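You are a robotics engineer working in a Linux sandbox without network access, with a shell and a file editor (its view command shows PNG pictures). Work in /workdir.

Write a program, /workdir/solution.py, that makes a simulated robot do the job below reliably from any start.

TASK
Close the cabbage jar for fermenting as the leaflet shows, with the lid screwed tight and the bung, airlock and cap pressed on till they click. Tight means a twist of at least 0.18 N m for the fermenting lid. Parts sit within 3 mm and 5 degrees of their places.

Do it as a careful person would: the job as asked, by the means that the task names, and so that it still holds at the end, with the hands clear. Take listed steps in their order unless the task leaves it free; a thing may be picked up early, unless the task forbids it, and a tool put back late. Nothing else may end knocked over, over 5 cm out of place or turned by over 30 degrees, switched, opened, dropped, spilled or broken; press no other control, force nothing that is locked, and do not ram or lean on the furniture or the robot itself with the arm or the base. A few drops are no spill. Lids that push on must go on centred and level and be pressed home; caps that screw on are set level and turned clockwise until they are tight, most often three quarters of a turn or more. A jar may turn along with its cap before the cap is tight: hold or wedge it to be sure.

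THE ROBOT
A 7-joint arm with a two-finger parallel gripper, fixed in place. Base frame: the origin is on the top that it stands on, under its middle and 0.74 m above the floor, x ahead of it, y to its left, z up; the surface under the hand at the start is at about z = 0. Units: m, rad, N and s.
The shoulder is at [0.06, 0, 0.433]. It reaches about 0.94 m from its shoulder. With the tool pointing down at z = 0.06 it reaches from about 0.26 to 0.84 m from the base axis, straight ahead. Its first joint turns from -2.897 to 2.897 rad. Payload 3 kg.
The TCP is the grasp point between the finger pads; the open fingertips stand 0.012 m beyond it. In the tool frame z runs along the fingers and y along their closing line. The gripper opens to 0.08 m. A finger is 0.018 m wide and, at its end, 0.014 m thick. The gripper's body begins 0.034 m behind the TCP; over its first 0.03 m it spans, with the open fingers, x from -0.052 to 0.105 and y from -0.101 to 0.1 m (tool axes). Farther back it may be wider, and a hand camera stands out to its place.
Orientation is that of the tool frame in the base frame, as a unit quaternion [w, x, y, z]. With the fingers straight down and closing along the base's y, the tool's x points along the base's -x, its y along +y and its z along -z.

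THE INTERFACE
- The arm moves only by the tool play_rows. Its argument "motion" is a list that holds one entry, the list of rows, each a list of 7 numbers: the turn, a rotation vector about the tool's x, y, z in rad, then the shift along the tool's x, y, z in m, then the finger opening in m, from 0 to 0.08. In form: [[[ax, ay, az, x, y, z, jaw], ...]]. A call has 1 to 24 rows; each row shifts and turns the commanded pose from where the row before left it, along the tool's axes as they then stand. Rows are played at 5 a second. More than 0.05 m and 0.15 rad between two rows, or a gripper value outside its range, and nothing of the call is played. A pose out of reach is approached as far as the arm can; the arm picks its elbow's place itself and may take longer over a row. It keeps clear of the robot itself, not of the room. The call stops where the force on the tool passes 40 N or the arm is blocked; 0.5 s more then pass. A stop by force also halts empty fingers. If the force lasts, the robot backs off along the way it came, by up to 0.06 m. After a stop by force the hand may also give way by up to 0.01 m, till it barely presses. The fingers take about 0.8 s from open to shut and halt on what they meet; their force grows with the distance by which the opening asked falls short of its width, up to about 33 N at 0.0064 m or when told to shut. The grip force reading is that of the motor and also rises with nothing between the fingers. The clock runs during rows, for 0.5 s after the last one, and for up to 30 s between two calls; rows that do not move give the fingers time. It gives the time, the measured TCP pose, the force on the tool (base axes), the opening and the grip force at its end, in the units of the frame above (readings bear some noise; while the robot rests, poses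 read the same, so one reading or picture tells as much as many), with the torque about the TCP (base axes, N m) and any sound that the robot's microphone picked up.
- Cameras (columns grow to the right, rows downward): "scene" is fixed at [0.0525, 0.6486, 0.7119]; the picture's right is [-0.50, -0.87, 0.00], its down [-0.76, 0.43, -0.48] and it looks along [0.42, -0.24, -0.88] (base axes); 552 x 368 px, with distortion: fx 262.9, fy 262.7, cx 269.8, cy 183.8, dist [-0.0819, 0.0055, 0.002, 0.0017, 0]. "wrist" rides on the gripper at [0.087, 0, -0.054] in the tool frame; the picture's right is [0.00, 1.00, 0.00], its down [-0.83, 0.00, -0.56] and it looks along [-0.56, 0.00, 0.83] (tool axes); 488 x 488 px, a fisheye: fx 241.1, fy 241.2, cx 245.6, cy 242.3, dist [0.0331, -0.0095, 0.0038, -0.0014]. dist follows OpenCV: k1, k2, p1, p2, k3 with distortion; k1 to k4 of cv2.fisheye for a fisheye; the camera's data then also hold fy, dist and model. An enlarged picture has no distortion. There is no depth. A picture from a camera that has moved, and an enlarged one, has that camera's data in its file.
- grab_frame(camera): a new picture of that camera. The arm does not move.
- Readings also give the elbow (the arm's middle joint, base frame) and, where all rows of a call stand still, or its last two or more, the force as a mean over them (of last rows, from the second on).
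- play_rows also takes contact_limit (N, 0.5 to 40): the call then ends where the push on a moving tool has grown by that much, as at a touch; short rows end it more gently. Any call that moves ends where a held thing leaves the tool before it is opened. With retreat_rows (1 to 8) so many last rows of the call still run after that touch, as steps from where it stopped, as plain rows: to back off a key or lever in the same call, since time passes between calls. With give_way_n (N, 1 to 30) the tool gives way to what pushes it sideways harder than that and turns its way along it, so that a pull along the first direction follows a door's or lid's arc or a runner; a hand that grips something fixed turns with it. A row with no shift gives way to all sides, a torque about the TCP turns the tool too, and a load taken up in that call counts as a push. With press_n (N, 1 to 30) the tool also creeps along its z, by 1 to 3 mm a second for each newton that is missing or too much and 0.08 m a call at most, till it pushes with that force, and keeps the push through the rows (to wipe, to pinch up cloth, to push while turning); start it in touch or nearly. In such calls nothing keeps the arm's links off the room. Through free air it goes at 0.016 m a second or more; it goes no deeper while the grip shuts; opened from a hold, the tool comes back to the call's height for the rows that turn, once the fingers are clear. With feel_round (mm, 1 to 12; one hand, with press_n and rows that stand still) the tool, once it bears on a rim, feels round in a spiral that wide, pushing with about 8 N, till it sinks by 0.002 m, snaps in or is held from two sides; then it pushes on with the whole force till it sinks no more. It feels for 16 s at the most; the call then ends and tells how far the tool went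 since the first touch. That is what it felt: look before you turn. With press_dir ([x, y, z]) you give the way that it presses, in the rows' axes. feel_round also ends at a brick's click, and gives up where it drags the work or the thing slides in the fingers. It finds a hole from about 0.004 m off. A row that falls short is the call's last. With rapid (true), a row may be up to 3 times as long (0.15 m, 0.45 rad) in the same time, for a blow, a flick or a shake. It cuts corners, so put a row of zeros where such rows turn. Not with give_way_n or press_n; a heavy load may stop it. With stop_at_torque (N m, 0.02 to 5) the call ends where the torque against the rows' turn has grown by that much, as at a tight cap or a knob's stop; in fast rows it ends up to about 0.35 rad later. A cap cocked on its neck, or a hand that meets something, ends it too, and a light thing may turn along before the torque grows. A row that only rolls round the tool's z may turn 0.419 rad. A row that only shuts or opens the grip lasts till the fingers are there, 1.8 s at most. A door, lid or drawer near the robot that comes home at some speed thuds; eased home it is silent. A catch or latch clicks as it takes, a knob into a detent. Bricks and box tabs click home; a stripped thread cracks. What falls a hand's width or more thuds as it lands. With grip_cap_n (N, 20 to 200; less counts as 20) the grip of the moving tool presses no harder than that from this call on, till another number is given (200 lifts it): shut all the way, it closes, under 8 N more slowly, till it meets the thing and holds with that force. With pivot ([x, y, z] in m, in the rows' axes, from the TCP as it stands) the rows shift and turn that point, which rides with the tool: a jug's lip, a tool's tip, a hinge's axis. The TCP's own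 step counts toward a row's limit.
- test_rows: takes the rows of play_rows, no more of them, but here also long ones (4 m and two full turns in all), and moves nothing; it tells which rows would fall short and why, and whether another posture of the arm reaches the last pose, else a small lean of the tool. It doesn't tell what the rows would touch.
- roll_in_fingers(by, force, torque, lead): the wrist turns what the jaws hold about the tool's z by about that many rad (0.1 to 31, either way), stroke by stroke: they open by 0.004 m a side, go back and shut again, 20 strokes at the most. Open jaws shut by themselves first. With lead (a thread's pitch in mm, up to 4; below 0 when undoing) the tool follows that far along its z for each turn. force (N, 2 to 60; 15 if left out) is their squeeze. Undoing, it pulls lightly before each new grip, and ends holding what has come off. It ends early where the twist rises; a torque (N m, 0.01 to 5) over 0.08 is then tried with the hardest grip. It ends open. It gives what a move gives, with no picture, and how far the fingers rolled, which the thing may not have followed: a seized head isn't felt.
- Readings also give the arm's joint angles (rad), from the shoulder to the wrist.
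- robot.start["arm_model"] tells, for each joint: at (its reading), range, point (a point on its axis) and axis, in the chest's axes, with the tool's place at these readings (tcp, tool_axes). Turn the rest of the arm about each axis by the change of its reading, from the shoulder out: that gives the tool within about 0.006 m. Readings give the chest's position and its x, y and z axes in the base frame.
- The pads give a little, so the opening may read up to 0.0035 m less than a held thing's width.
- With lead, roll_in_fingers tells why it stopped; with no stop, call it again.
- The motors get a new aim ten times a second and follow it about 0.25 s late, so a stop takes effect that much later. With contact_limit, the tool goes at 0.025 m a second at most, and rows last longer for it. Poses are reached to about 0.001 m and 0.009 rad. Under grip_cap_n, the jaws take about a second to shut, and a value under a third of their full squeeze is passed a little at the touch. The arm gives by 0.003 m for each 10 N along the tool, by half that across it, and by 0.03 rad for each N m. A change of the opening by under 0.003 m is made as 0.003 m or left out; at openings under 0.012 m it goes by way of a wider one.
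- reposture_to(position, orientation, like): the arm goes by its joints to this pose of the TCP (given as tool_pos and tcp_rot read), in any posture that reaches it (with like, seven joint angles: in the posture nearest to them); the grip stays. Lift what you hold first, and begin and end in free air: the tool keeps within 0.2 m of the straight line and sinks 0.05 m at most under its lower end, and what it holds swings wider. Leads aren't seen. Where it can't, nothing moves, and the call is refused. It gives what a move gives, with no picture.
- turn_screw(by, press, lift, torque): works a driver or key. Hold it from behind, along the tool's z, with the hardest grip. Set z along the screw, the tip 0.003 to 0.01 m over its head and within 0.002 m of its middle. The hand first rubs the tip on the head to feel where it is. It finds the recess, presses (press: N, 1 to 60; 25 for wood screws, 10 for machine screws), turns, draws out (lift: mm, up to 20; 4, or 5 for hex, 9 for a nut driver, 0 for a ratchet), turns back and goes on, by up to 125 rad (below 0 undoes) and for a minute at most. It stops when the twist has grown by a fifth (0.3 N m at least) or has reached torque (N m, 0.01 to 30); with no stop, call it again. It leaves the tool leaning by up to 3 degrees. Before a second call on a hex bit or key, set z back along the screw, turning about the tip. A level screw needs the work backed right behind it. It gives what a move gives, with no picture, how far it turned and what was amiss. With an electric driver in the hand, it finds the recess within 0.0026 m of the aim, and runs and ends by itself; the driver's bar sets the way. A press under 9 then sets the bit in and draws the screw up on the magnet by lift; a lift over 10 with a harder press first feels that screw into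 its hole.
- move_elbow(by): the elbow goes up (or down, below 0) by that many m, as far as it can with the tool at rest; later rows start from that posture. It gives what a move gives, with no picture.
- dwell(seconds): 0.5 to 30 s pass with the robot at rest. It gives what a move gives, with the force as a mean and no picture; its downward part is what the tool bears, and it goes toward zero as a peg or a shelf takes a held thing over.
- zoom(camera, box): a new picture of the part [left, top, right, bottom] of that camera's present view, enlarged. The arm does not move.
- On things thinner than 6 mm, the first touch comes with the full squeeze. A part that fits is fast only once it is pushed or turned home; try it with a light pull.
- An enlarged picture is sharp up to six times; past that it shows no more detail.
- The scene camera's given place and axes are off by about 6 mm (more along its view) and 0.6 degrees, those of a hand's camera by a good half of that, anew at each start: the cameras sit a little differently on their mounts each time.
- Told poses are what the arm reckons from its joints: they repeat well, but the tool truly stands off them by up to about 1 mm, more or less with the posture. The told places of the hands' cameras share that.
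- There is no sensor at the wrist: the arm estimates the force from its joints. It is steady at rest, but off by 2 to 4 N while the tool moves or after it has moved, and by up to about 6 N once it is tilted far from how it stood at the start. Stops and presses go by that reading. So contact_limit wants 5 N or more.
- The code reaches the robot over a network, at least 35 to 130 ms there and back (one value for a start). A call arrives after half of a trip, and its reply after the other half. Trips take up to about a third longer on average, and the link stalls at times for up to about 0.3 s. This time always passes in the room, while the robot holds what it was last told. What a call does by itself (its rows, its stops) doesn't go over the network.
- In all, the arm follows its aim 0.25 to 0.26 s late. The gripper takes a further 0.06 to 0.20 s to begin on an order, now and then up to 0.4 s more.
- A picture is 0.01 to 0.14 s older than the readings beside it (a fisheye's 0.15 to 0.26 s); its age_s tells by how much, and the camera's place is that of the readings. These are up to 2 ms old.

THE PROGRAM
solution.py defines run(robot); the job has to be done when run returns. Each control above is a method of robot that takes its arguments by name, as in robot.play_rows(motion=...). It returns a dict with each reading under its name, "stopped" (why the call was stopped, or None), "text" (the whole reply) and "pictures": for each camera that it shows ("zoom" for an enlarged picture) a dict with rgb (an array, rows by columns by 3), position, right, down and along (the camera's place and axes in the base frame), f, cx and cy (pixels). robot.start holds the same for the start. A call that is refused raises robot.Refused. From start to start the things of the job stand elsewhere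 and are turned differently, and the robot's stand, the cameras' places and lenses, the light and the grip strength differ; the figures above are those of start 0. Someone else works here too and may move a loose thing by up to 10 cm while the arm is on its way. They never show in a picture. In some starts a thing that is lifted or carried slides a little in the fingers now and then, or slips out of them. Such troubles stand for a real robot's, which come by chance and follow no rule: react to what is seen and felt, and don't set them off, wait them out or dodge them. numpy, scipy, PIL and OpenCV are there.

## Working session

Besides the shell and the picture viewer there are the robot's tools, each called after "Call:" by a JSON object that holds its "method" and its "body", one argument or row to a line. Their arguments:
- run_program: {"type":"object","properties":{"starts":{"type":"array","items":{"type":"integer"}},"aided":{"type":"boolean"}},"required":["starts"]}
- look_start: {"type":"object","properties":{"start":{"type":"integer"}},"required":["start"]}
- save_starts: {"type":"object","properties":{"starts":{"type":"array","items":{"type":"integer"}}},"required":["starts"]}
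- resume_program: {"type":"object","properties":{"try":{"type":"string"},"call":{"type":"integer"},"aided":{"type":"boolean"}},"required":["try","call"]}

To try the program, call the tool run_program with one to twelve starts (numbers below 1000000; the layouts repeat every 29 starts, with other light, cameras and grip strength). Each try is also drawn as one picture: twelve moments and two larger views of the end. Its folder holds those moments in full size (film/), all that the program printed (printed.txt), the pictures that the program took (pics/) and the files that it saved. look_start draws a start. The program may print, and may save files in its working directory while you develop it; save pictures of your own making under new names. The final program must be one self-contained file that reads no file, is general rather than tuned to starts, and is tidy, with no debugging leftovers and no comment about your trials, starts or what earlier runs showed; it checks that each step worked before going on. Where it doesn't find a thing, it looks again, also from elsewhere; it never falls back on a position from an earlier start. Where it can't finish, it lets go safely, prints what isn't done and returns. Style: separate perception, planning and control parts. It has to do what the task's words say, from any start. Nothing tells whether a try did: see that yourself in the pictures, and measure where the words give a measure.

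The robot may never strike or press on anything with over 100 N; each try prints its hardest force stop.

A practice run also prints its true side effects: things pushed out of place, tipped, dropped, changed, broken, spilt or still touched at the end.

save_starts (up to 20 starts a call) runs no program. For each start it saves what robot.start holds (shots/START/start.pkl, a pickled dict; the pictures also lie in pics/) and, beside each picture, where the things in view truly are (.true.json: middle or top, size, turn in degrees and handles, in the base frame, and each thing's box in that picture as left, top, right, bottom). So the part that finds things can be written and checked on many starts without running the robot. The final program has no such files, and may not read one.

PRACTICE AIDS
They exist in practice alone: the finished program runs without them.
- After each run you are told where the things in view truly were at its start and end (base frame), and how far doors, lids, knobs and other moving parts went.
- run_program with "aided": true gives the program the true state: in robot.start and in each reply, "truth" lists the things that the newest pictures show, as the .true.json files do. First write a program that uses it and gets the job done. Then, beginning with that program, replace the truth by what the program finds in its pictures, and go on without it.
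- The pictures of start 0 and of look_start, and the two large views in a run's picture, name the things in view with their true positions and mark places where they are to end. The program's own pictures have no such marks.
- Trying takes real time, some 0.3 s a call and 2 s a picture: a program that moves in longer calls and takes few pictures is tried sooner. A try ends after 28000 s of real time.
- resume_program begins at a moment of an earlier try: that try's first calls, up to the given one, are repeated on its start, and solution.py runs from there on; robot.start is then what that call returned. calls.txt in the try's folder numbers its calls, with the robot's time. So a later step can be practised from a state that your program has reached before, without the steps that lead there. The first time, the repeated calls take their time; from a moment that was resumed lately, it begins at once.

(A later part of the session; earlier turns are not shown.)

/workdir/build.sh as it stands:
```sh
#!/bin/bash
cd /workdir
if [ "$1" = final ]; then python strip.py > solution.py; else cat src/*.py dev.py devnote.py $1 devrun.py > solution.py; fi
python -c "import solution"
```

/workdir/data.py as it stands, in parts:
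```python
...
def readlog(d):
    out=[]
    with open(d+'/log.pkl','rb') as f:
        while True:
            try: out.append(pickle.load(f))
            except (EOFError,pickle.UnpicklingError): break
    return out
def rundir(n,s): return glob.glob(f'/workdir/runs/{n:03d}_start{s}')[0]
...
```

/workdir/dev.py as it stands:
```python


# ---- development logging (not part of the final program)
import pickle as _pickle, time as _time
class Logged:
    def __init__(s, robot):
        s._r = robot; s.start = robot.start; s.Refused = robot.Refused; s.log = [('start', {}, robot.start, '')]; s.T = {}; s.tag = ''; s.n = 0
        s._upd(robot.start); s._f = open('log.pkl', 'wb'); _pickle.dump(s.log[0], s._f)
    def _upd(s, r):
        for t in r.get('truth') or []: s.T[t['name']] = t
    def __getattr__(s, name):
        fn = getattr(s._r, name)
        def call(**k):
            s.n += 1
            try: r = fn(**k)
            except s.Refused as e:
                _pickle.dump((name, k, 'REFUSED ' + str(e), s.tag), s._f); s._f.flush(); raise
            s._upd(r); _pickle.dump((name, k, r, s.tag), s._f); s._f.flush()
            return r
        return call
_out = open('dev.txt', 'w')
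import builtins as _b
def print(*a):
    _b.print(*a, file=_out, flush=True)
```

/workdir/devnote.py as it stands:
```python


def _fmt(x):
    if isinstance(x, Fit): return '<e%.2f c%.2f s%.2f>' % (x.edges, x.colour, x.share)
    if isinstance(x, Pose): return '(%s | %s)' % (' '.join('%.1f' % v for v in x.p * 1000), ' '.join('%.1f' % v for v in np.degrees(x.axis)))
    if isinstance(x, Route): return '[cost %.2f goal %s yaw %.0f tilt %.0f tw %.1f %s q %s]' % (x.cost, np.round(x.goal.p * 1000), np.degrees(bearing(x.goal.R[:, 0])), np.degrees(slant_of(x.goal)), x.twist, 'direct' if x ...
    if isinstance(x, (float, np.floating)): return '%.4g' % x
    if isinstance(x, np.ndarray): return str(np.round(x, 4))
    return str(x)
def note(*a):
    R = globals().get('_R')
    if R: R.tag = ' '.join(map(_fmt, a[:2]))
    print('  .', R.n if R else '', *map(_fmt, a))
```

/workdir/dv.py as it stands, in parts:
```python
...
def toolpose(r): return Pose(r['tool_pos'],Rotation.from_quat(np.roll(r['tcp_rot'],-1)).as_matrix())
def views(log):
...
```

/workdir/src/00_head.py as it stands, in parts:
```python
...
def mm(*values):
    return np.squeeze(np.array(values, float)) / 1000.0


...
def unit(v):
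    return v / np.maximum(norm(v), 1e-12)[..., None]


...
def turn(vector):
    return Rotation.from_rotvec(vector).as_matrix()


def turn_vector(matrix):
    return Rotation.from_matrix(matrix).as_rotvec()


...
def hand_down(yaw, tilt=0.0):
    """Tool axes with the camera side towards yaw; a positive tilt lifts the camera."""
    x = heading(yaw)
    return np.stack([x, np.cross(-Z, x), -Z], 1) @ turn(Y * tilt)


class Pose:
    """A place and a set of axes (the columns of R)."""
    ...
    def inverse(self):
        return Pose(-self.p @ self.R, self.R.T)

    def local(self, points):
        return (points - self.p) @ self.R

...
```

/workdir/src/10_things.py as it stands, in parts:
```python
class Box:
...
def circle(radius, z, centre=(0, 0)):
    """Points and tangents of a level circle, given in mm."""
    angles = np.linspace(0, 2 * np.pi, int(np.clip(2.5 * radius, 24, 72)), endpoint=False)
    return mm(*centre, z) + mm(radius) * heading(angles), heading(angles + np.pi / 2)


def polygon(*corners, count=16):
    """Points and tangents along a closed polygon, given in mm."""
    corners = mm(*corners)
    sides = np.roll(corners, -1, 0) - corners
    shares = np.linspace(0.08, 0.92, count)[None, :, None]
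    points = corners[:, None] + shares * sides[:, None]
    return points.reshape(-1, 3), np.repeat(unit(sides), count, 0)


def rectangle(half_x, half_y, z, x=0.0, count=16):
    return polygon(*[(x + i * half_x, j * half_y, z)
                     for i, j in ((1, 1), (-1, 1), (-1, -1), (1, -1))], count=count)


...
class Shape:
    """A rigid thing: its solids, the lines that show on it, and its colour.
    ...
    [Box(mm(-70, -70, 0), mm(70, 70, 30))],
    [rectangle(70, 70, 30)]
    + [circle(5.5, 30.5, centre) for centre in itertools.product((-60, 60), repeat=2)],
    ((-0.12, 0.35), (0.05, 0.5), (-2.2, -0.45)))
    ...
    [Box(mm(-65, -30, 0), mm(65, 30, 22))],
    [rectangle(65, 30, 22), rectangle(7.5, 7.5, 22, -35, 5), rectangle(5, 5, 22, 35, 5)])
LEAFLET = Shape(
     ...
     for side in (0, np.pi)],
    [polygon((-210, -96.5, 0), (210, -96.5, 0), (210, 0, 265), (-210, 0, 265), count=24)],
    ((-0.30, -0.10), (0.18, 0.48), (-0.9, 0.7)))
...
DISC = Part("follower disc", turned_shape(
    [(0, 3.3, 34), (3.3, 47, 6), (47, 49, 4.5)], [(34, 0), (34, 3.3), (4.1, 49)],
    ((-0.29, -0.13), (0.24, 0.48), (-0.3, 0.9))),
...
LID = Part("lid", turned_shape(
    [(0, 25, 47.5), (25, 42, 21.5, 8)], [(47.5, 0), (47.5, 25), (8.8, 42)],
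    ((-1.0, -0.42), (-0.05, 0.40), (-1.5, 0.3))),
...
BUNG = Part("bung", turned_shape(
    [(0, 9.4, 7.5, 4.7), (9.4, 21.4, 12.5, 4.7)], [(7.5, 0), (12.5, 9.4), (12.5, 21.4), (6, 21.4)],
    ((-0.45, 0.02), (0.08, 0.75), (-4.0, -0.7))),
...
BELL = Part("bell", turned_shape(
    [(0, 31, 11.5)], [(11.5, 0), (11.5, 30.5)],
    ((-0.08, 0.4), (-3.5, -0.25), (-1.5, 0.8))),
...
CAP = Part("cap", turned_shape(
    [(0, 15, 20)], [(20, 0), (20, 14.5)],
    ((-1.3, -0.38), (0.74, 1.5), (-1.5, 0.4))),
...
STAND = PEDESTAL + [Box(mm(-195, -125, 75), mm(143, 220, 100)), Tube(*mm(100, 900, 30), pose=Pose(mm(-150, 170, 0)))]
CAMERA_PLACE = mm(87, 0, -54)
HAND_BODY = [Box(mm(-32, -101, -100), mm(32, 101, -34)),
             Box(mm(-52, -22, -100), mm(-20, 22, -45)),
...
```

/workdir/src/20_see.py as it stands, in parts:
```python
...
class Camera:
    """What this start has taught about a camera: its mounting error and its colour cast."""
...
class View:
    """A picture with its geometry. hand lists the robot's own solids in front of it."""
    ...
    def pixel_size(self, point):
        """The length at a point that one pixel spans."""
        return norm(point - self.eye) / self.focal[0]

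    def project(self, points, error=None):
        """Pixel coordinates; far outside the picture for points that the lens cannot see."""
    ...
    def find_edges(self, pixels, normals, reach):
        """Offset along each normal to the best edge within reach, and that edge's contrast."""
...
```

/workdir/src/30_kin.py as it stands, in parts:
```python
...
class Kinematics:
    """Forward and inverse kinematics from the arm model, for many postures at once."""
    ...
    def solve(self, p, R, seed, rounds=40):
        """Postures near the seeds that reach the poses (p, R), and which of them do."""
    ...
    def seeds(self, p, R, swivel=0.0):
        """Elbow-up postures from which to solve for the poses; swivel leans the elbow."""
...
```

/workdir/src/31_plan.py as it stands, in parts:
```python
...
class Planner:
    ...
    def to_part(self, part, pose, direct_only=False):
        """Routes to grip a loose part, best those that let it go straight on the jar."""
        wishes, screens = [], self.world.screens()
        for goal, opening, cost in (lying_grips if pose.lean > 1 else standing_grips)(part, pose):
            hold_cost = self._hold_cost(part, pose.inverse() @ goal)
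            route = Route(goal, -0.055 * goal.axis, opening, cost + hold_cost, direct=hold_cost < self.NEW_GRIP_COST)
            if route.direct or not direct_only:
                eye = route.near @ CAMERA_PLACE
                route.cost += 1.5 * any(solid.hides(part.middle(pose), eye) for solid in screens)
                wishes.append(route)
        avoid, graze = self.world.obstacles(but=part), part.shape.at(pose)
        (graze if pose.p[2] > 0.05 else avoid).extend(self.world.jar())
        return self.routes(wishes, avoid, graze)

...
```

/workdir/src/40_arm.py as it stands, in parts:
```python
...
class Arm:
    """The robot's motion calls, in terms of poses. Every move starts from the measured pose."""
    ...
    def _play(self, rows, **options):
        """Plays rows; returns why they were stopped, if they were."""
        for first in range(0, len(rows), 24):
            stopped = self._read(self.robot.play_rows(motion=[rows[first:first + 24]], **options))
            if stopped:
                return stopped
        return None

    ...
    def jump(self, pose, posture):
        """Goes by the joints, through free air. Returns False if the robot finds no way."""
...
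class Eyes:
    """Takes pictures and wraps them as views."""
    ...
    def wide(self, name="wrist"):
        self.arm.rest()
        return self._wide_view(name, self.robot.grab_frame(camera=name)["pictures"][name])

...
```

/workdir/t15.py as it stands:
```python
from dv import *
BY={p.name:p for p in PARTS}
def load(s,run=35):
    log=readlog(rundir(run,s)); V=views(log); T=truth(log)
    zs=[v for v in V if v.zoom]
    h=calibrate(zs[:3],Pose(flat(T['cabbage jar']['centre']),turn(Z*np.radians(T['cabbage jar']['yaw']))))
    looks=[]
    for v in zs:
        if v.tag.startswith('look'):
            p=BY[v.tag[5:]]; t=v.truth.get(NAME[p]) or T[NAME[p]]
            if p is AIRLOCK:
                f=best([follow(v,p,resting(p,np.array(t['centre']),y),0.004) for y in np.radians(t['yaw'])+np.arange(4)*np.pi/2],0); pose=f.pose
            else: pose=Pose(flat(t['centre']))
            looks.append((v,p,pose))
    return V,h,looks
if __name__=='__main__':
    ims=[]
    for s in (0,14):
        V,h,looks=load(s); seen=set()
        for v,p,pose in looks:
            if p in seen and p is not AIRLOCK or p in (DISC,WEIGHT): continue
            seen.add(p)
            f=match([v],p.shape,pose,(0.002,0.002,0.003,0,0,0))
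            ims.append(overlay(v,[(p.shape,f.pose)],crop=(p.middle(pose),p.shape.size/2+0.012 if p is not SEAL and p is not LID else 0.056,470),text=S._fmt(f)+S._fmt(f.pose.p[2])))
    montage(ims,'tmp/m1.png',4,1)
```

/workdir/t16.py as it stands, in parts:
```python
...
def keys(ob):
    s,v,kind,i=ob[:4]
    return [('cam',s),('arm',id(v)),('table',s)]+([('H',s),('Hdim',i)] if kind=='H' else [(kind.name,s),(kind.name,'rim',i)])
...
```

View /workdir/tmp/m1.png

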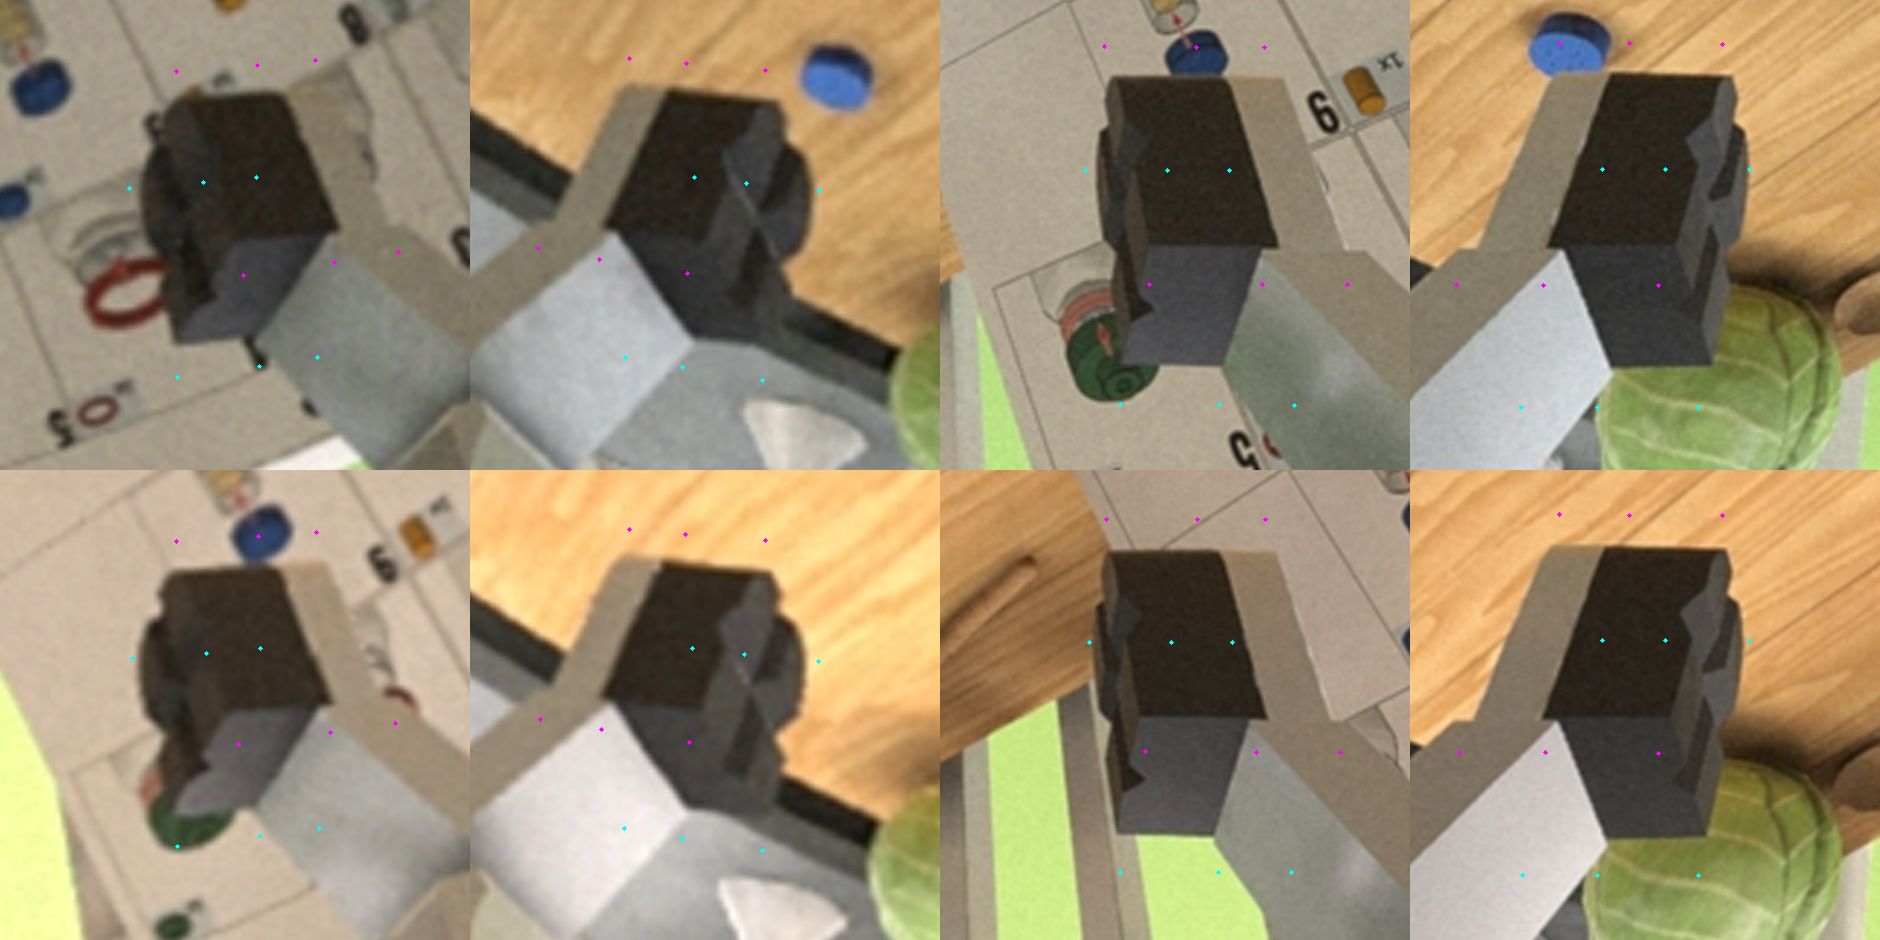

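```bash
cd /workdir; cat > t18.py <<'E'
from t15 import *
import pickle
C=pickle.load(open('tmp/cams.pkl','rb'))
def lines(p,o):
    xf,zt,zr,yb,ye,xd=p; out=[]
    t=np.linspace(0,1,8)[:,None]
    for sd in (1,-1):
        for a,b in (((xf,o+2.5,zt),(xf,o+7,zt)),((xf,o+yb,zt-1.5),(xf,o+yb,zr+1.5)),((xf,o+2.5,zr),(xf,o+7,zr)),((-xd,o+2,zr),(-xd,o+7,zr)),((6,o+ye,zr),(-7,o+ye,zr))):
            a=np.array(a)*(1,sd,1)/1000; b=np.array(b)*(1,sd,1)/1000; out.append((a+t*(b-a),np.tile(unit(b-a),(8,1))))
    return np.concatenate([l[0] for l in out]),np.concatenate([l[1] for l in out])
Vs=[]
for s in C:
    V=views(readlog(rundir(35,s))); V[1].camera.error=C[s]
    for v in V:
        if v.cam=='wrist' and (v.tag.startswith('fingers') and not(v.zoom and v.opening>0.06) or not v.zoom): v.s=s; Vs.append(v)
p=np.array([9,9,-5.5,10,8.5,9.]); ce={s:np.zeros(6) for s in C}
for reach in (1.6,0.8,0.4):
    obs=[]
    for v in Vs:
        P,Tn=lines(p,v.opening*500); px=v.project(v.tool@P); al=unit(v.project(v.tool@(P+1e-4*Tn))-px); n=al[:,::-1]*(1,-1)
        off,c=v.find_edges(px,n,np.ceil(reach/1000/v.pixel_size(v.tool.p)+0.5)); obs.append((v,px+off[:,None]*n,n,np.clip(c/8,0,1)))
    def res(p): return np.concatenate([((v.project(v.tool@lines(p,v.opening*500)[0])-seen)*n).sum(1)*w*v.pixel_size(v.tool.p)*1000 for v,seen,n,w in obs])
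    p=least_squares(lambda p:np.r_[res(p)/0.1,(p[0]-9)/0.1],p,loss='cauchy').x; print(np.round(p,2))
R=res(p).reshape(len(Vs),10,8)
for v,r in zip(Vs,R): print(v.s,v.zoom,v.opening,' '.join('%5.2f'%x for x in np.median(r,1)))
E
python t18.py
```

```text
[ 8.92  9.25 -5.86  9.39  8.01  8.23]
[ 8.94  9.24 -5.85  9.38  8.02  8.23]
[ 8.94  9.24 -5.86  9.38  8.01  8.22]
13 False 0.0802  0.07  0.57  0.05  0.05  0.17 -0.15 -0.06 -0.16 -0.03  0.24
13 False 0.0802 -0.03  0.70  0.11  0.09  0.28 -0.06  0.37  0.06  0.01  0.47
13 False 0.0802  0.12  0.55  0.13  0.12  0.09 -0.09  0.02 -0.05 -0.11  0.32
13 False 0.0802  0.02 -0.02 -0.08  0.07 -0.24  0.09 -0.28  0.12  0.04 -0.10
13 False 0.0802 -0.05 -0.02 -0.03  0.06 -0.22 -0.03  0.11  0.02 -0.06  0.33
13 False 0.0802  0.23  0.47  0.01  0.29 -0.07 -0.33  0.04 -0.06 -0.49  0.58
13 False 0.0802  0.23 -0.20  0.13  0.31 -0.64 -0.20 -0.42 -0.04 -0.20  0.05
13 False 0.0399  0.26 -0.46  0.07  0.27 -0.75 -0.27 -0.39  0.01 -0.26 -0.07
13 True 0.0399  0.28 -0.71  0.29  0.54  0.06 -0.34 -0.66 -0.18 -0.46 -0.13
13 False 0.0148  0.13 -0.26  0.13  0.23 -0.45 -0.21 -0.22 -0.02 -0.24 -0.01
13 True 0.0148  0.23 -0.55  0.26  0.47 -0.75 -0.33 -0.36 -0.18 -0.51 -0.07
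0 False 0.08  0.12  0.64 -0.03  0.08 -0.03 -0.25 -0.10 -0.03 -0.14  0.21
0 False 0.08 -0.48  0.05 -0.31 -0.30  0.05  0.39  0.45  0.44  0.32  0.18
0 False 0.08 -0.35  0.48 -0.05 -0.22  0.29  0.20  0.58  0.31  0.20  0.35
0 False 0.08  0.15  0.34  0.06  0.50 -0.30 -0.01 -0.03  0.04 -0.12  0.20
0 False 0.08 -0.18  0.73 -0.23 -0.14  0.30  0.10  0.45  0.19  0.09  0.35
0 False 0.08 -0.03  0.60  0.00  0.02  0.21 -0.11  0.32  0.05 -0.04  0.51
0 False 0.08  0.42  0.46  0.25  0.51 -0.35 -0.43 -0.01 -0.13 -0.38  0.42
0 False 0.04  0.39  0.17  0.19  0.35 -0.24 -0.44  0.06 -0.10 -0.36  0.37
0 True 0.04  0.50 -0.01  0.55  0.71 -0.48 -0.51 -0.23 -0.51 -0.70  0.45
0 False 0.0149  0.33  0.17  0.26  0.36 -0.05 -0.42  0.11 -0.24 -0.35  0.34
0 True 0.0149  0.50 -0.12  0.45  0.70 -0.33 -0.53 -0.12 -0.49 -0.72  0.32
9 False 0.08 -0.14  0.41 -0.01 -0.14  0.32  0.26 -0.12 -0.03  0.34 -0.15
9 False 0.08 -0.13  0.34 -0.12 -0.02  0.19  0.19  0.37  0.10  0.18  0.36
9 False 0.08 -0.12  0.83 -0.01 -0.10  0.60  0.23  0.69  0.27  0.22  0.54
9 False 0.08  0.22  0.09  0.06  0.13 -0.21  0.03 -0.12  0.13  0.02 -0.02
9 False 0.08  0.07  0.25 -0.02 -0.06  0.15  0.39  0.16  0.56  0.41 -0.02
9 False 0.08 -0.02  0.40 -0.12  0.12  0.18  0.27  0.38  0.50  0.29  0.27
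9 False 0.08  0.03  0.01 -0.07 -0.01 -0.11  0.20  0.03  0.05  0.09 -0.05
9 False 0.0402 -0.01 -0.02 -0.09 -0.12  0.00  0.15 -0.25  0.09  0.23 -0.23
9 True 0.0402  0.06 -0.18 -0.10  0.13 -0.29  0.08 -0.45  0.08 -0.00 -0.35
9 False 0.0148  0.01 -0.18 -0.14 -0.13 -0.20  0.03 -0.15  0.07 -0.03  0.00
9 True 0.0148  0.10 -0.48 -0.02  0.20 -0.50 -0.07 -0.27  0.07 -0.15 -0.11
14 False 0.0799 -0.54 -0.34 -0.44 -0.33 -0.06  0.14 -0.14  0.18  0.12 -0.04
14 False 0.0799 -0.37  0.34 -0.15 -0.25  0.26 -0.05  0.20 -0.04  0.02  0.30
14 False 0.0799 -0.45 -0.04 -0.15 -0.28  0.09  0.17 -0.18  0.25  0.19 -0.17
14 False 0.0799 -0.56 -0.41 -0.44 -0.20 -0.26  0.16  0.17  0.11  0.11  0.15
14 False 0.0799 -0.76 -0.29 -0.79 -0.60  0.03  0.23 -0.03  0.22  0.23 -0.17
14 False 0.0799 -0.69 -0.05 -0.21 -0.46  0.25  0.35  0.16  0.31  0.38 -0.02
14 False 0.0799 -0.74 -0.22 -0.85 -0.42  0.12  0.40  0.22  0.62  0.40 -0.03
14 False 0.04 -0.64 -0.03 -0.72 -0.46  0.18  0.48  0.28  0.61  0.41  0.02
14 True 0.04 -0.67 -0.27 -0.72 -0.46 -0.07  0.49  0.15  0.68  0.31  0.03
14 False 0.0151 -0.75  0.11 -0.85 -0.56  0.24  0.58  0.13  0.29  0.47 -0.00
14 True 0.0151 -0.75 -0.11  0.03 -0.50  0.05  0.60  0.01  0.80  0.44 -0.07
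```

```bash
cd /workdir; cat > t19.py <<'E'
from t15 import *
for s in (0,14):
    log=readlog(rundir(35,s)); V=views(log)
    for v in V[1:22]:
        if v.cam=='wrist':
            m=v.tool.inverse()@v.told
            print(s,v.zoom,np.round(m.p*1000,2), np.round(turn_vector((V[1].tool.inverse()@V[1].told).R.T@m.R)*1000,2),np.round(v.tool.p,3),v.opening)
print([r['tcp_rot'] for n,k,r,t in log if isinstance(r,dict) and 'tcp_rot' in r][:10])
print([(n,list(r.keys())) for n,k,r,t in log if n in('zoom','grab_frame')][0])
E
python t19.py
```

```text
0 False [ 86.1    0.13 -53.7 ] [0. 0. 0.] [0.382 0.391 0.396] 0.08
0 False [ 86.96  -0.09 -53.81] [ 1.62  1.62 -0.18] [-0.141  0.368  0.4  ] 0.08
0 False [ 86.7   -0.29 -53.8 ] [1.74 0.99 0.49] [0.06 0.55 0.4 ] 0.08
0 False [ 86.48   0.35 -53.9 ] [-0.49  0.62  2.21] [ 0.458 -0.136  0.4  ] 0.08
0 False [ 86.49  -0.11 -53.65] [ 0.43 -0.67  0.85] [0.458 0.132 0.4  ] 0.08
0 False [ 86.44  -0.25 -53.89] [1.1  1.05 0.25] [0.297 0.346 0.4  ] 0.08
0 True [ 8.69e+01 -8.00e-02 -5.39e+01] [0.75 1.31 0.18] [0.261 0.454 0.343] 0.08
0 True [ 86.51   0.   -53.67] [-1.09  0.26  1.01] [0.261 0.454 0.343] 0.08
0 True [ 86.32   0.23 -54.03] [-0.41  0.83  1.05] [0.261 0.454 0.343] 0.08
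0 False [ 86.32   0.09 -54.03] [-0.39  0.87  1.12] [0.261 0.454 0.343] 0.08
0 True [ 86.39   0.16 -54.03] [-0.39  0.87  1.12] [0.261 0.454 0.343] 0.08
0 False [ 86.39   0.1  -54.03] [-0.63  0.98  0.82] [0.261 0.454 0.343] 0.04
0 True [ 86.39   0.1  -54.03] [-0.66  0.95  0.82] [0.261 0.454 0.343] 0.04
0 False [ 86.39   0.1  -54.03] [-0.66  0.95  0.82] [0.261 0.454 0.343] 0.0149
0 True [ 86.39   0.1  -54.03] [-0.66  0.95  0.82] [0.261 0.454 0.343] 0.0149
0 True [ 86.91   0.32 -54.04] [1.51 2.6  1.64] [0.071 0.603 0.096] 0.0285
0 True [ 86.36  -0.16 -54.13] [1.32 1.41 1.4 ] [0.07  0.602 0.096] 0.0285
0 True [ 86.53  -0.35 -54.11] [1.92 1.32 2.24] [0.07  0.603 0.095] 0.0285
0 True [ 86.35   0.5  -53.68] [-1.02  1.05 -0.09] [0.071 0.602 0.096] 0.0285
0 True [ 87.08   0.31 -53.86] [ 0.01  1.48 -0.43] [0.25  0.774 0.095] 0.0443
0 True [ 86.62  -0.28 -53.88] [-0.21  0.15 -0.14] [0.25  0.774 0.094] 0.0443
14 False [ 86.49   0.41 -53.97] [0. 0. 0.] [0.307 0.4   0.325] 0.0799
14 False [ 86.28  -0.25 -53.99] [-0.61  0.22 -0.71] [0.208 0.393 0.4  ] 0.0799
14 False [ 86.25   0.23 -53.88] [0.21 1.12 0.97] [0.477 0.358 0.4  ] 0.0799
14 False [ 87.15   0.37 -54.01] [-3.15 -0.35  0.68] [ 0.216 -0.39   0.4  ] 0.0799
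14 False [ 86.59   0.41 -53.75] [-0.63 -0.97 -1.11] [ 0.42  -0.216  0.4  ] 0.0799
14 False [ 86.53   0.1  -53.71] [-0.43  0.29  0.85] [0.477 0.046 0.4  ] 0.0799
14 True [ 85.98  -0.15 -53.88] [0.02 1.39 1.79] [0.502 0.145 0.343] 0.0799
14 True [ 86.29   0.46 -53.57] [-0.11  0.07 -0.38] [0.502 0.145 0.343] 0.0799
14 True [ 8.695e+01  8.000e-02 -5.365e+01] [-2.44  0.14  1.28] [0.502 0.146 0.343] 0.0799
14 False [ 8.695e+01  8.000e-02 -5.365e+01] [-2.44  0.14  1.28] [0.502 0.146 0.343] 0.0799
14 True [ 8.695e+01  8.000e-02 -5.365e+01] [-2.44  0.14  1.28] [0.502 0.146 0.343] 0.0799
14 False [ 87.05   0.09 -53.75] [-2.47  0.14  1.28] [0.502 0.145 0.343] 0.04
14 True [ 87.05   0.09 -53.75] [-2.47  0.06  1.37] [0.502 0.145 0.343] 0.04
14 False [ 87.05   0.09 -53.65] [-2.47  0.14  1.28] [0.502 0.145 0.343] 0.0151
14 True [ 87.05   0.09 -53.65] [-2.47  0.14  1.28] [0.502 0.145 0.343] 0.0151
14 True [ 86.75  -0.23 -54.  ] [-2.47  0.4   0.55] [0.553 0.29  0.096] 0.0277
14 True [ 86.93   0.28 -53.6 ] [-2.7  -0.45  1.21] [0.553 0.29  0.097] 0.0277
14 True [ 86.15   0.38 -53.9 ] [-0.04  0.16  0.59] [0.552 0.29  0.096] 0.0277
14 True [ 86.38  -0.24 -53.82] [-0.59  0.82  0.7 ] [0.552 0.29  0.096] 0.0277
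14 True [ 86.33  -0.5  -53.77] [-0.74  1.87  1.59] [0.474 0.394 0.097] 0.0436
14 True [ 86.22  -0.18 -54.12] [-1.09  3.    1.2 ] [0.474 0.395 0.097] 0.0436
[[0.001, 0.0, 1.0, 0.001], [-0.091, -0.565, 0.818, -0.06], [-0.091, -0.563, 0.819, -0.06], [-0.103, -0.346, 0.932, -0.038], [-0.103, -0.346, 0.932, -0.038], [-0.111, 0.12, 0.986, 0.014], [-0.09, 0.558, 0.823, 0.062], [-0.092, 0.557, 0.823, 0.062], [-0.106, 0.264, 0.958, 0.03], [-0.105, 0.266, 0.958, 0.031]]
('grab_frame', ['stopped', 'text', 'taken', 'truth', 'pictures'])
```

```bash
cd /workdir; python - <<'E'
from t15 import *
ms=[]
for s in (0,14,9,13):
    V=views(readlog(rundir(35,s))); m=[v.tool.inverse()@v.told for v in V if v.cam=='wrist']; ms+=m
    print(np.round(np.mean([x.p for x in m],0)*1000,2),np.round(np.std([x.p for x in m],0)*1000,2))
R=Rotation.from_matrix([m.R for m in ms]).mean().as_matrix(); print(np.round(np.mean([x.p for x in ms],0)*1000,2)); print(np.round(R,4), np.arctan2(R[0,2],R[2,2]))
E
cat > x2.py <<'E'
def run(robot):
    arm=Arm(robot); kin=Kinematics(robot.start); eyes=Eyes(robot,arm)
    goal=Pose((0.36,-0.25,0.3),hand_down(2.3)); q,ok=kin.solve(goal.p,goal.R,kin.seeds(goal.p,goal.R)); arm.jump(goal,q[0])
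    eyes.wide(); rng=np.random.default_rng(0)
    for i in range(36):
        d=rng.normal(size=3)*0.0007; d[2]=(0,0.005,0.005,-0.010,0.002,-0.002)[i%6]
        k={'contact_limit':8} if i>=24 else {}
        arm._play([[0,0,0,*d.tolist(),0.08]],**k); eyes.wide()
E
./build.sh x2.py
```

```text
[ 8.660e+01 -1.000e-02 -5.393e+01] [0.28 0.3  0.14]
[ 8.661e+01  7.000e-02 -5.383e+01] [0.33 0.26 0.15]
[ 86.56   0.09 -53.92] [0.27 0.28 0.19]
[ 8.652e+01  1.000e-02 -5.400e+01] [0.32 0.39 0.15]
[ 8.657e+01  4.000e-02 -5.392e+01]
[[ 2.000e-04 -8.269e-01 -5.623e-01]
 [ 1.000e+00  3.000e-04 -1.000e-04]
 [ 3.000e-04 -5.623e-01  8.269e-01]] -0.5971951076606711
```

Call:
{"method": "run_program", "body": {
  "starts": [13],
  "aided": true
}}

```text
start 13: the program ran to its end; ended at 75 s after 111 calls; force stops 0; side effects: none; picture: runs/036_start13/film.png
truly, at the start (base frame, m): follower disc middle [0.487, -0.353, 0.025], turned -88.0 degrees; stoneware weight middle [0.778, -0.138, 0.02], turned -135.0 degrees; rim seal middle [0.526, -0.121, 0.006], turned 115.0 degrees; airlock bell middle [0.191, -0.236, 0.016], turned 126.0 degrees; fermenting lid middle [0.65, -0.352, 0.021], turned 87.0 degrees; rubber bung middle [0.126, -0.364, 0.011], turned -21.0 degrees; airlock middle [0.181, -0.357, 0.017], turned -150.0 degrees; airlock cap middle [-0.069, -0.36, 0.008], turned 46.0 degrees
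truly, at the end (base frame, m): follower disc middle [0.487, -0.353, 0.025], turned -88.0 degrees; stoneware weight middle [0.778, -0.138, 0.02], turned -135.0 degrees; rim seal middle [0.526, -0.121, 0.006], turned 115.0 degrees; airlock bell middle [0.191, -0.236, 0.016], turned 126.0 degrees; fermenting lid middle [0.65, -0.352, 0.021], turned 87.0 degrees; rubber bung middle [0.126, -0.364, 0.011], turned -21.0 degrees; airlock middle [0.181, -0.357, 0.017], turned -150.0 degrees; airlock cap middle [-0.069, -0.36, 0.008], turned 46.0 degrees; cabbage jar middle [0.36, -0.255, 0.079], turned -180.0 degrees; leaflet middle [0.346, -0.537, 0.133], turned 175.0 degrees; drying block middle [0.03, -0.24, 0.011], turned -180.0 degrees
```

```bash
cd /workdir; cat > t20.py <<'E'
from t15 import *
np.set_printoptions(suppress=True,linewidth=200)
MOUNT=Pose(mm(86.6,0,-53.9),turn(-Y*0.5972)@turn(Z*np.pi/2))
log=readlog(rundir(int(sys.argv[1]),13)); base=None; cum=np.zeros(3); last=None
for n,k,r,t in log[1:]:
    if n=='play_rows': d=np.array(k['motion'][0])[:,3:6].sum(0); cum+=d; after=toolpose(r)
    if 'tool_pos' in r: last=toolpose(r)
    if n=='grab_frame':
        v=View(r['pictures']['wrist'],Camera()); tool=v.told@MOUNT.inverse()
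        if base is None: base=tool; prev=tool; continue
        print(np.round(d*1000,1),'step',np.round(prev.local(tool.p)*1000,1),'err',np.round((base.local(tool.p)-cum)*1000,1),'rot',np.round(turn_vector(base.R.T@tool.R)*1000,1),'read-true',np.round(tool.local(last.p)*1000,1),np.round(tool.local(after.p)*1000,1)); prev=tool
E
python t20.py 36
```

```text
[ 0.1 -0.1  0. ] step [0. 0. 0.] err [-0.1  0.1  0. ] rot [0. 0. 0.] read-true [ 0.4 -0.1 -0. ] [ 0.4 -0.1 -0. ]
[ 0.1 -0.4  5. ] step [ 0.7 -1.   4.4] err [ 0.5 -0.6 -0.6] rot [ 0.   0.3 -0. ] read-true [ 0.5  0.1 -0. ] [0.6 0.  0. ]
[0.9 0.7 5. ] step [0.4 0.9 5.3] err [ 0.  -0.3 -0.3] rot [-0.2 -0.1  0.1] read-true [ 0.7  0.1 -0. ] [ 0.7  0.1 -0.1]
[ -0.9  -0.4 -10. ] step [-0.3 -0.7 -9.7] err [ 0.6 -0.6 -0. ] rot [-0.1 -0.1 -0.3] read-true [ 0.6  0.  -0. ] [ 0.6  0.  -0.1]
[-1.6 -0.2  2. ] step [-1.9  0.   2.1] err [ 0.3 -0.5  0.1] rot [-0.2  0.2 -0. ] read-true [ 0.4  0.2 -0. ] [0.4 0.2 0.1]
[-0.5 -0.4 -2. ] step [-0.6 -0.5 -2.4] err [ 0.3 -0.6 -0.3] rot [ 0.1  0.1 -0.1] read-true [ 0.2 -0.  -0. ] [ 0.2 -0.  -0. ]
[0.3 0.7 0. ] step [0.7 0.5 0.2] err [ 0.7 -0.8 -0.1] rot [0.1 0.2 0.1] read-true [ 0.3 -0.1 -0.3] [ 0.3 -0.1 -0.3]
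[ 1.  -0.5  5. ] step [ 0.5 -0.1  5. ] err [ 0.2 -0.5 -0.1] rot [-0.1 -0.2  0.1] read-true [ 0.3  0.1 -0. ] [ 0.4 -0.2 -0. ]
[0.6 0.1 5. ] step [0.7 0.5 4.8] err [ 0.3 -0.1 -0.3] rot [0. 0. 0.] read-true [ 0.3  0.1 -0. ] [0.3 0.1 0.2]
[ -0.6  -0.3 -10. ] step [-0.6 -0.7 -9.9] err [ 0.3 -0.4 -0.2] rot [-0.1  0.2 -0.1] read-true [ 0.5  0.1 -0. ] [0.6 0.  0.2]
[-0.7 -0.1  2. ] step [-0.1  0.   1.9] err [ 0.9 -0.2 -0.3] rot [-0.1  0.2 -0.2] read-true [0.7 0.  0.1] [0.7 0.  0.2]
[ 0.4  0.2 -2. ] step [ 0.1  0.  -1.7] err [ 0.6 -0.4  0. ] rot [0.1 0.4 0.4] read-true [ 0.4  0.  -0.2] [ 0.3  0.1 -0.3]
[-0.5 -0.1  0. ] step [-0. -0. -0.] err [ 1.  -0.3  0. ] rot [0.1 0.3 0.4] read-true [ 0.3  0.1 -0.1] [ 0.4  0.  -0.1]
[ 1.  -0.9  5. ] step [ 0.7 -0.8  4.3] err [ 0.7 -0.2 -0.7] rot [ 0.   0.1 -0.1] read-true [ 0.4  0.3 -0. ] [0.4 0.2 0.1]
[0.9 0.5 5. ] step [0.4 0.9 5.2] err [ 0.1  0.1 -0.5] rot [-0.3 -0.2  0. ] read-true [ 0.4 -0.   0.1] [ 0.4 -0.   0.3]
[ -0.2   1.  -10. ] step [ 0.6 -0.3 -9.4] err [ 0.9 -1.2  0.1] rot [0.2 0.2 0.1] read-true [0.2 0.4 0.2] [ 0.2  0.4 -0. ]
[1.3 0.9 2. ] step [0.7 1.4 1.3] err [ 0.4 -0.7 -0.6] rot [-0.1  0.1  0.4] read-true [ 0.4 -0.3 -0.1] [ 0.4 -0.2 -0. ]
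[-0.8 -0.  -2. ] step [-0.5  0.5 -2. ] err [ 0.7 -0.2 -0.6] rot [ 0.2  0.1 -0. ] read-true [0.4 0.4 0.4] [0.3 0.5 0.2]
[-0.9  0.3  0. ] step [-1.5  0.1  0.1] err [ 0.1 -0.4 -0.5] rot [-0.1  0.3  0.1] read-true [0.4 0.1 0.2] [0.4 0.1 0.3]
[ 0.5 -0.8  5. ] step [ 1.2 -0.9  4.8] err [ 0.8 -0.4 -0.7] rot [-0.1  0.3 -0.2] read-true [ 0.2 -0.2  0.3] [ 0.2 -0.2  0.4]
[-0.3 -0.8  5. ] step [-0.5 -0.2  5.6] err [ 0.6  0.2 -0.1] rot [-0.4 -0.2 -0.1] read-true [ 0.4 -0.2 -0. ] [ 0.4 -0.3  0.3]
[ -0.3   0.2 -10. ] step [ 0.1 -0.3 -9.7] err [ 1.1 -0.4  0.2] rot [-0.   0.2  0.1] read-true [ 0.3  0.1 -0. ] [ 0.3  0.1 -0.2]
[1.1 0.9 2. ] step [0.4 0.7 1. ] err [ 0.4 -0.6 -0.8] rot [ 0.  -0.1  0.1] read-true [0.6 0.2 0.1] [0.7 0.3 0.1]
[-1.5  0.  -2. ] step [-1.4 -0.1 -0.8] err [ 0.6 -0.7  0.4] rot [0.1 0.4 0. ] read-true [ 0.6  0.1 -0.2] [ 0.6  0.1 -0.2]
[ 0.7 -0.4  0. ] step [0. 0. 0.] err [-0.1 -0.3  0.4] rot [0.1 0.4 0. ] read-true [ 0.6  0.1 -0.2] [ 0.6  0.1 -0.2]
[-0.9 -0.5  5. ] step [-0.5 -0.9  3.6] err [ 0.2 -0.7 -1. ] rot [-0.2  0.3 -0. ] read-true [0.5 0.2 0.4] [0.6 0.2 0.5]
[0.  1.4 5. ] step [0.4 1.6 5.7] err [ 0.6 -0.5 -0.3] rot [-0.1 -0.2 -0.1] read-true [ 0.2  0.1 -0.1] [0.2 0.6 0.1]
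[ -0.4  -0.3 -10. ] step [ -0.   -0.  -10.1] err [ 1.1 -0.2 -0.4] rot [-0.2  0.1 -0. ] read-true [ 0.4  0.  -0.1] [ 0.4  0.  -0.2]
[-0.9  0.4  2. ] step [-1.3  0.2  2.2] err [ 0.6 -0.5 -0.2] rot [-0.3 -0.1 -0.1] read-true [ 0.5 -0.2 -0. ] [ 0.5 -0.2 -0. ]
[ 0.9 -0.5 -2. ] step [ 0.9 -1.1 -2. ] err [ 0.6 -1.  -0.2] rot [-0.1 -0.   0.2] read-true [0.5 0.5 0.1] [ 0.3  0.5 -0. ]
[-0.2  1.1  0. ] step [-0.3  1.5 -0.1] err [ 0.6 -0.7 -0.3] rot [0.  0.1 0.2] read-true [0.3 0.2 0.3] [0.3 0.2 0.3]
[-0.5  0.2  5. ] step [-0.1  0.1  4.7] err [ 1.  -0.7 -0.6] rot [ 0.4  0.  -0.1] read-true [ 0.4 -0.  -0.2] [ 0.4 -0.  -0.1]
[ 0.1 -0.4  5. ] step [-0.3 -0.   5.3] err [ 0.6 -0.4 -0.3] rot [-0.1  0.1  0.3] read-true [ 0.5  0.1 -0.1] [ 0.5  0.1 -0.2]
[ -1.    0.4 -10. ] step [-0.7  0.1 -9.7] err [ 0.9 -0.6  0. ] rot [0.1 0.1 0. ] read-true [0.6 0.2 0.1] [ 0.6  0.2 -0. ]
[-0.1 -0.8  2. ] step [-0.7 -0.9  1.8] err [ 0.3 -0.7 -0.2] rot [-0.2  0.1 -0.1] read-true [0.4 0.1 0.2] [ 0.4 -0.   0.2]
[-0.9 -0.5 -2. ] step [-0.5 -0.7 -1.9] err [ 0.8 -0.9 -0.1] rot [-0.1  0.1 -0.1] read-true [ 0.   0.1 -0.1] [ 0.  -0.1 -0.2]
```

```bash
cd /workdir; python - <<'E'
import re
s=open('t18.py').read()
s=s.replace("Vs=[]","MOUNT=Pose(mm(86.6,0,-53.9),turn(-Y*0.5972)@turn(Z*np.pi/2))\nVs=[]").replace("v.s=s; Vs.append(v)","v.s=s; v.tool=v.told@MOUNT.inverse(); Vs.append(v)")
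open('t18.py','w').write(s)
E
python t18.py
```

```text
[ 9.31  9.03 -5.91  9.26  8.12  8.06]
[ 9.31  9.03 -5.9   9.26  8.12  8.08]
[ 9.31  9.03 -5.9   9.26  8.13  8.08]
13 False 0.0802 -0.03  0.33  0.06  0.01  0.11  0.01 -0.05 -0.10  0.07  0.07
13 False 0.0802 -0.08  0.33  0.07  0.01  0.13 -0.01 -0.07  0.05  0.02  0.07
13 False 0.0802 -0.03  0.34  0.07 -0.00  0.09  0.04 -0.03 -0.01  0.00  0.11
13 False 0.0802  0.03  0.33  0.01  0.06  0.07  0.05  0.04  0.05  0.02  0.12
13 False 0.0802  0.01  0.33  0.04  0.03  0.09 -0.00  0.02  0.03  0.07  0.14
13 False 0.0802  0.02  0.33 -0.01  0.08  0.09 -0.00  0.02  0.03 -0.08  0.16
13 False 0.0802  0.04  0.29 -0.00  0.08 -0.00 -0.00 -0.02  0.01  0.04  0.10
13 False 0.0399  0.12  0.14  0.00  0.07  0.04 -0.10  0.15  0.05 -0.03  0.14
13 True 0.0399 -0.01 -0.07  0.18  0.26 -0.17 -0.13 -0.03 -0.07 -0.18  0.17
13 False 0.0148  0.06  0.07  0.06  0.07  0.12 -0.05  0.23  0.02 -0.06  0.18
13 True 0.0148  0.09 -0.21  0.20  0.25 -0.11 -0.14  0.11 -0.08 -0.24  0.14
0 False 0.08  0.05  0.49  0.05  0.07 -0.04 -0.06  0.13 -0.00 -0.03  0.21
0 False 0.08  0.02  0.38  0.11  0.10  0.01 -0.02  0.12 -0.08 -0.01  0.20
0 False 0.08  0.01  0.41  0.05  0.07  0.04 -0.07  0.11 -0.06 -0.05  0.21
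0 False 0.08  0.01  0.51  0.03  0.39  0.01  0.04  0.10  0.04 -0.04  0.20
0 False 0.08  0.03  0.50  0.10  0.08 -0.01 -0.06  0.13  0.01 -0.06  0.21
0 False 0.08  0.03  0.43 -0.00  0.06  0.11 -0.09  0.08  0.02 -0.04  0.29
0 False 0.08  0.13  0.39  0.07  0.23 -0.08 -0.13  0.10  0.00 -0.16  0.20
0 False 0.04  0.14  0.15  0.01  0.07  0.09 -0.17  0.22  0.03 -0.09  0.17
0 True 0.04  0.20 -0.03  0.33  0.33 -0.12 -0.22 -0.08 -0.28 -0.30  0.18
0 False 0.0149  0.11  0.15  0.10  0.03  0.21 -0.14  0.28 -0.08 -0.05  0.19
0 True 0.0149  0.22 -0.17  0.28  0.31 -0.04 -0.24  0.06 -0.27 -0.32  0.14
9 False 0.08 -0.07  0.41  0.00  0.02  0.29  0.29  0.21 -0.05  0.32  0.05
9 False 0.08 -0.08  0.39 -0.06 -0.06  0.29  0.27  0.15  0.09  0.34  0.01
9 False 0.08 -0.06  0.41  0.14 -0.03  0.27  0.27  0.18  0.28  0.30  0.01
9 False 0.08  0.04  0.42  0.00 -0.08  0.30  0.29  0.28  0.26  0.32 -0.00
9 False 0.08  0.15  0.40  0.02 -0.04  0.31  0.29  0.23  0.37  0.34  0.03
9 False 0.08 -0.01  0.41 -0.04  0.11  0.26  0.26  0.26  0.43  0.36  0.07
9 False 0.08  0.06  0.40 -0.00 -0.03  0.31  0.23  0.24  0.05  0.12  0.01
9 False 0.0402 -0.01  0.31 -0.05 -0.11  0.43  0.16  0.11  0.06  0.33 -0.05
9 True 0.0402  0.06  0.16  0.04  0.13  0.23  0.10 -0.06  0.06  0.10 -0.13
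9 False 0.0148 -0.04  0.13 -0.13 -0.22  0.31  0.16  0.27  0.08  0.09  0.19
9 True 0.0148  0.08 -0.19  0.00  0.08  0.05  0.02  0.17  0.05 -0.00  0.09
14 False 0.0799 -0.42  0.07 -0.25 -0.21  0.19  0.05  0.10  0.10  0.11  0.12
14 False 0.0799 -0.40  0.13 -0.11 -0.26  0.18  0.08  0.08  0.01  0.16  0.02
14 False 0.0799 -0.42  0.15 -0.10 -0.22  0.23  0.09  0.07  0.06  0.09  0.04
14 False 0.0799 -0.39  0.16 -0.20 -0.18  0.17  0.04  0.04  0.02  0.13  0.02
14 False 0.0799 -0.40  0.12 -0.28 -0.25  0.11  0.06  0.14  0.05  0.11  0.04
14 False 0.0799 -0.41  0.11 -0.09 -0.19  0.19  0.05  0.08  0.06  0.11  0.12
14 False 0.0799 -0.39  0.05 -0.35 -0.12  0.09 -0.00 -0.04  0.09  0.09  0.00
14 False 0.04 -0.25  0.16 -0.22 -0.20  0.25  0.08  0.13  0.20  0.14 -0.04
14 True 0.04 -0.24 -0.05 -0.16 -0.07  0.03  0.08 -0.08  0.10 -0.01 -0.05
14 False 0.0151 -0.24  0.20 -0.25 -0.25  0.31  0.06  0.11  0.30  0.13 -0.04
14 True 0.0151 -0.24 -0.01 -0.15 -0.02  0.14  0.07 -0.02  0.05 -0.08 -0.12
```

```bash
cd /workdir; sed -i 's/(v.tag.startswith(.fingers.) and not(v.zoom and v.opening>0.06) or not v.zoom)/not v.zoom and v.opening>0.07/' t18.py; python t18.py | sed -n '3p;4p;12p;19p;26p'
python - <<'E'
import re
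def sub(f,a,b,n=1):
    s=open(f).read(); assert s.count(a)>=1,(f,a); open(f,'w').write(s.replace(a,b) if n==0 else s.replace(a,b,n))
T='src/10_things.py'
sub(T,'''def polygon(*corners, count=16):
    """Points and tangents along a closed polygon, given in mm."""
    corners = mm(*corners)
    sides = np.roll(corners, -1, 0) - corners
    shares = np.linspace(0.08, 0.92, count)[None, :, None]
    points = corners[:, None] + shares * sides[:, None]
    return points.reshape(-1, 3), np.repeat(unit(sides), count, 0)
''','''def segment(start, end, count):
    """Points and tangents along a straight edge, given in mm; its very ends are left out."""
    start, end = mm(start, end)
    points = start + np.linspace(0.08, 0.92, count)[:, None] * (end - start)
    return points, np.tile(unit(end - start), (count, 1))


def polygon(*corners, count):
    return [segment(a, b, count) for a, b in zip(corners, corners[1:] + corners[:1])]
''')
sub(T,'''    [rectangle(70, 70, 30)]
    + [circle(5.5, 30.5, centre) for centre in itertools.product((-60, 60), repeat=2)],''','''    rectangle(70, 70, 30.3)
    + [circle(5.4, 31.5, centre) for centre in itertools.product((-59.2, 59.2), repeat=2)],''')
sub(T,'[rectangle(65, 30, 22), rectangle(7.5, 7.5, 22, -35, 5), rectangle(5, 5, 22, 35, 5)]','rectangle(65, 30, 22) + rectangle(7.5, 7.5, 22, -35, 5) + rectangle(5, 5, 22, 35, 5)')
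sub(T,'[polygon((-210, -96.5, 0), (210, -96.5, 0), (210, 0, 265), (-210, 0, 265), count=24)]','polygon((-210, -96.5, 0), (210, -96.5, 0), (210, 0, 265), (-210, 0, 265), count=24)')
sub(T,'[(0, 3.3, 34), (3.3, 47, 6), (47, 49, 4.5)], [(34, 0), (34, 3.3), (4.1, 49)]','[(0, 4, 34), (4, 47, 6), (47, 49, 4)], [(34, 0), (34, 4), (4, 49)]')
sub(T,'[(0, 25, 47.5), (25, 42, 21.5, 8)], [(47.5, 0), (47.5, 25), (8.8, 42)]','[(0, 24.1, 47.5), (24.1, 40.8, 21.8, 7.9), (40.8, 42, 21, 9.3)],\n    [(47.5, 0), (47.5, 24.1), (7.9, 40.8)]')
sub(T,'[(0, 9.4, 7.5, 4.7), (9.4, 21.4, 12.5, 4.7)], [(7.5, 0), (12.5, 9.4), (12.5, 21.4), (6, 21.4)]','[(0, 9.2, 7.4), (9.2, 20, 12.5, 4.7), (20, 21.2, 12.5, 6)],\n    [(7, 0), (12.5, 9.2), (12.5, 21.2), (4.7, 20)]')
sub(T,'[(0, 31, 11.5)], [(11.5, 0), (11.5, 30.5)]','[(0, 30.4, 11.5)], [(11.5, 0), (11.4, 30.4)]')
sub(T,'[(0, 15, 20)], [(20, 0), (20, 14.5)]','[(0, 14.5, 20)], [(20, 0), (19.9, 14.5)]')
sub(T,'CAMERA_PLACE = mm(87, 0, -54)\n','''CAMERA = Pose(mm(86.6, 0, -53.9), turn(-Y * 0.5972) @ turn(Z * np.pi / 2))
OPEN_PADS = Shape(
    [Box(mm(-8.2, y, -5.9), mm(9.3, y + 9.1, 9)) for y in (40, -49.1)],
    [segment(np.multiply(a, (1, side, 1)), np.multiply(b, (1, side, 1)), 8) for side in (1, -1)
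     for a, b in (((9.3, 42, 9), (9.3, 47.5, 9)), ((9.3, 49.1, 8), (9.3, 49.1, -5)),
                  ((9.3, 42, -5.9), (9.3, 47.5, -5.9)), ((-8.2, 41.5, -5.9), (-8.2, 47.5, -5.9)),
                  ((7, 48, -5.9), (-8, 48, -5.9)))],
    ((-0.5, 0.3), (-0.4, 0.7), (-4.0, -0.6)))
''')
sub('src/31_plan.py','route.near @ CAMERA_PLACE','route.near @ CAMERA.p')
E
```

```text
[12.86  6.24 -8.17  6.7   5.63  3.21]
13 False 0.0802 -0.00  0.09  0.05  0.04  0.08  0.03 -0.05 -0.02  0.01 -0.08
0 False 0.08  0.03 -0.03  0.13  0.17 -0.18 -0.02  0.16  0.02 -0.08  0.10
9 False 0.08  0.04  0.13  0.05  0.22  0.08  0.07  0.42  0.04  0.09  0.25
14 False 0.0799 -0.43 -0.03 -0.24 -0.22  0.20  0.12  0.29  0.22  0.10  0.03
```

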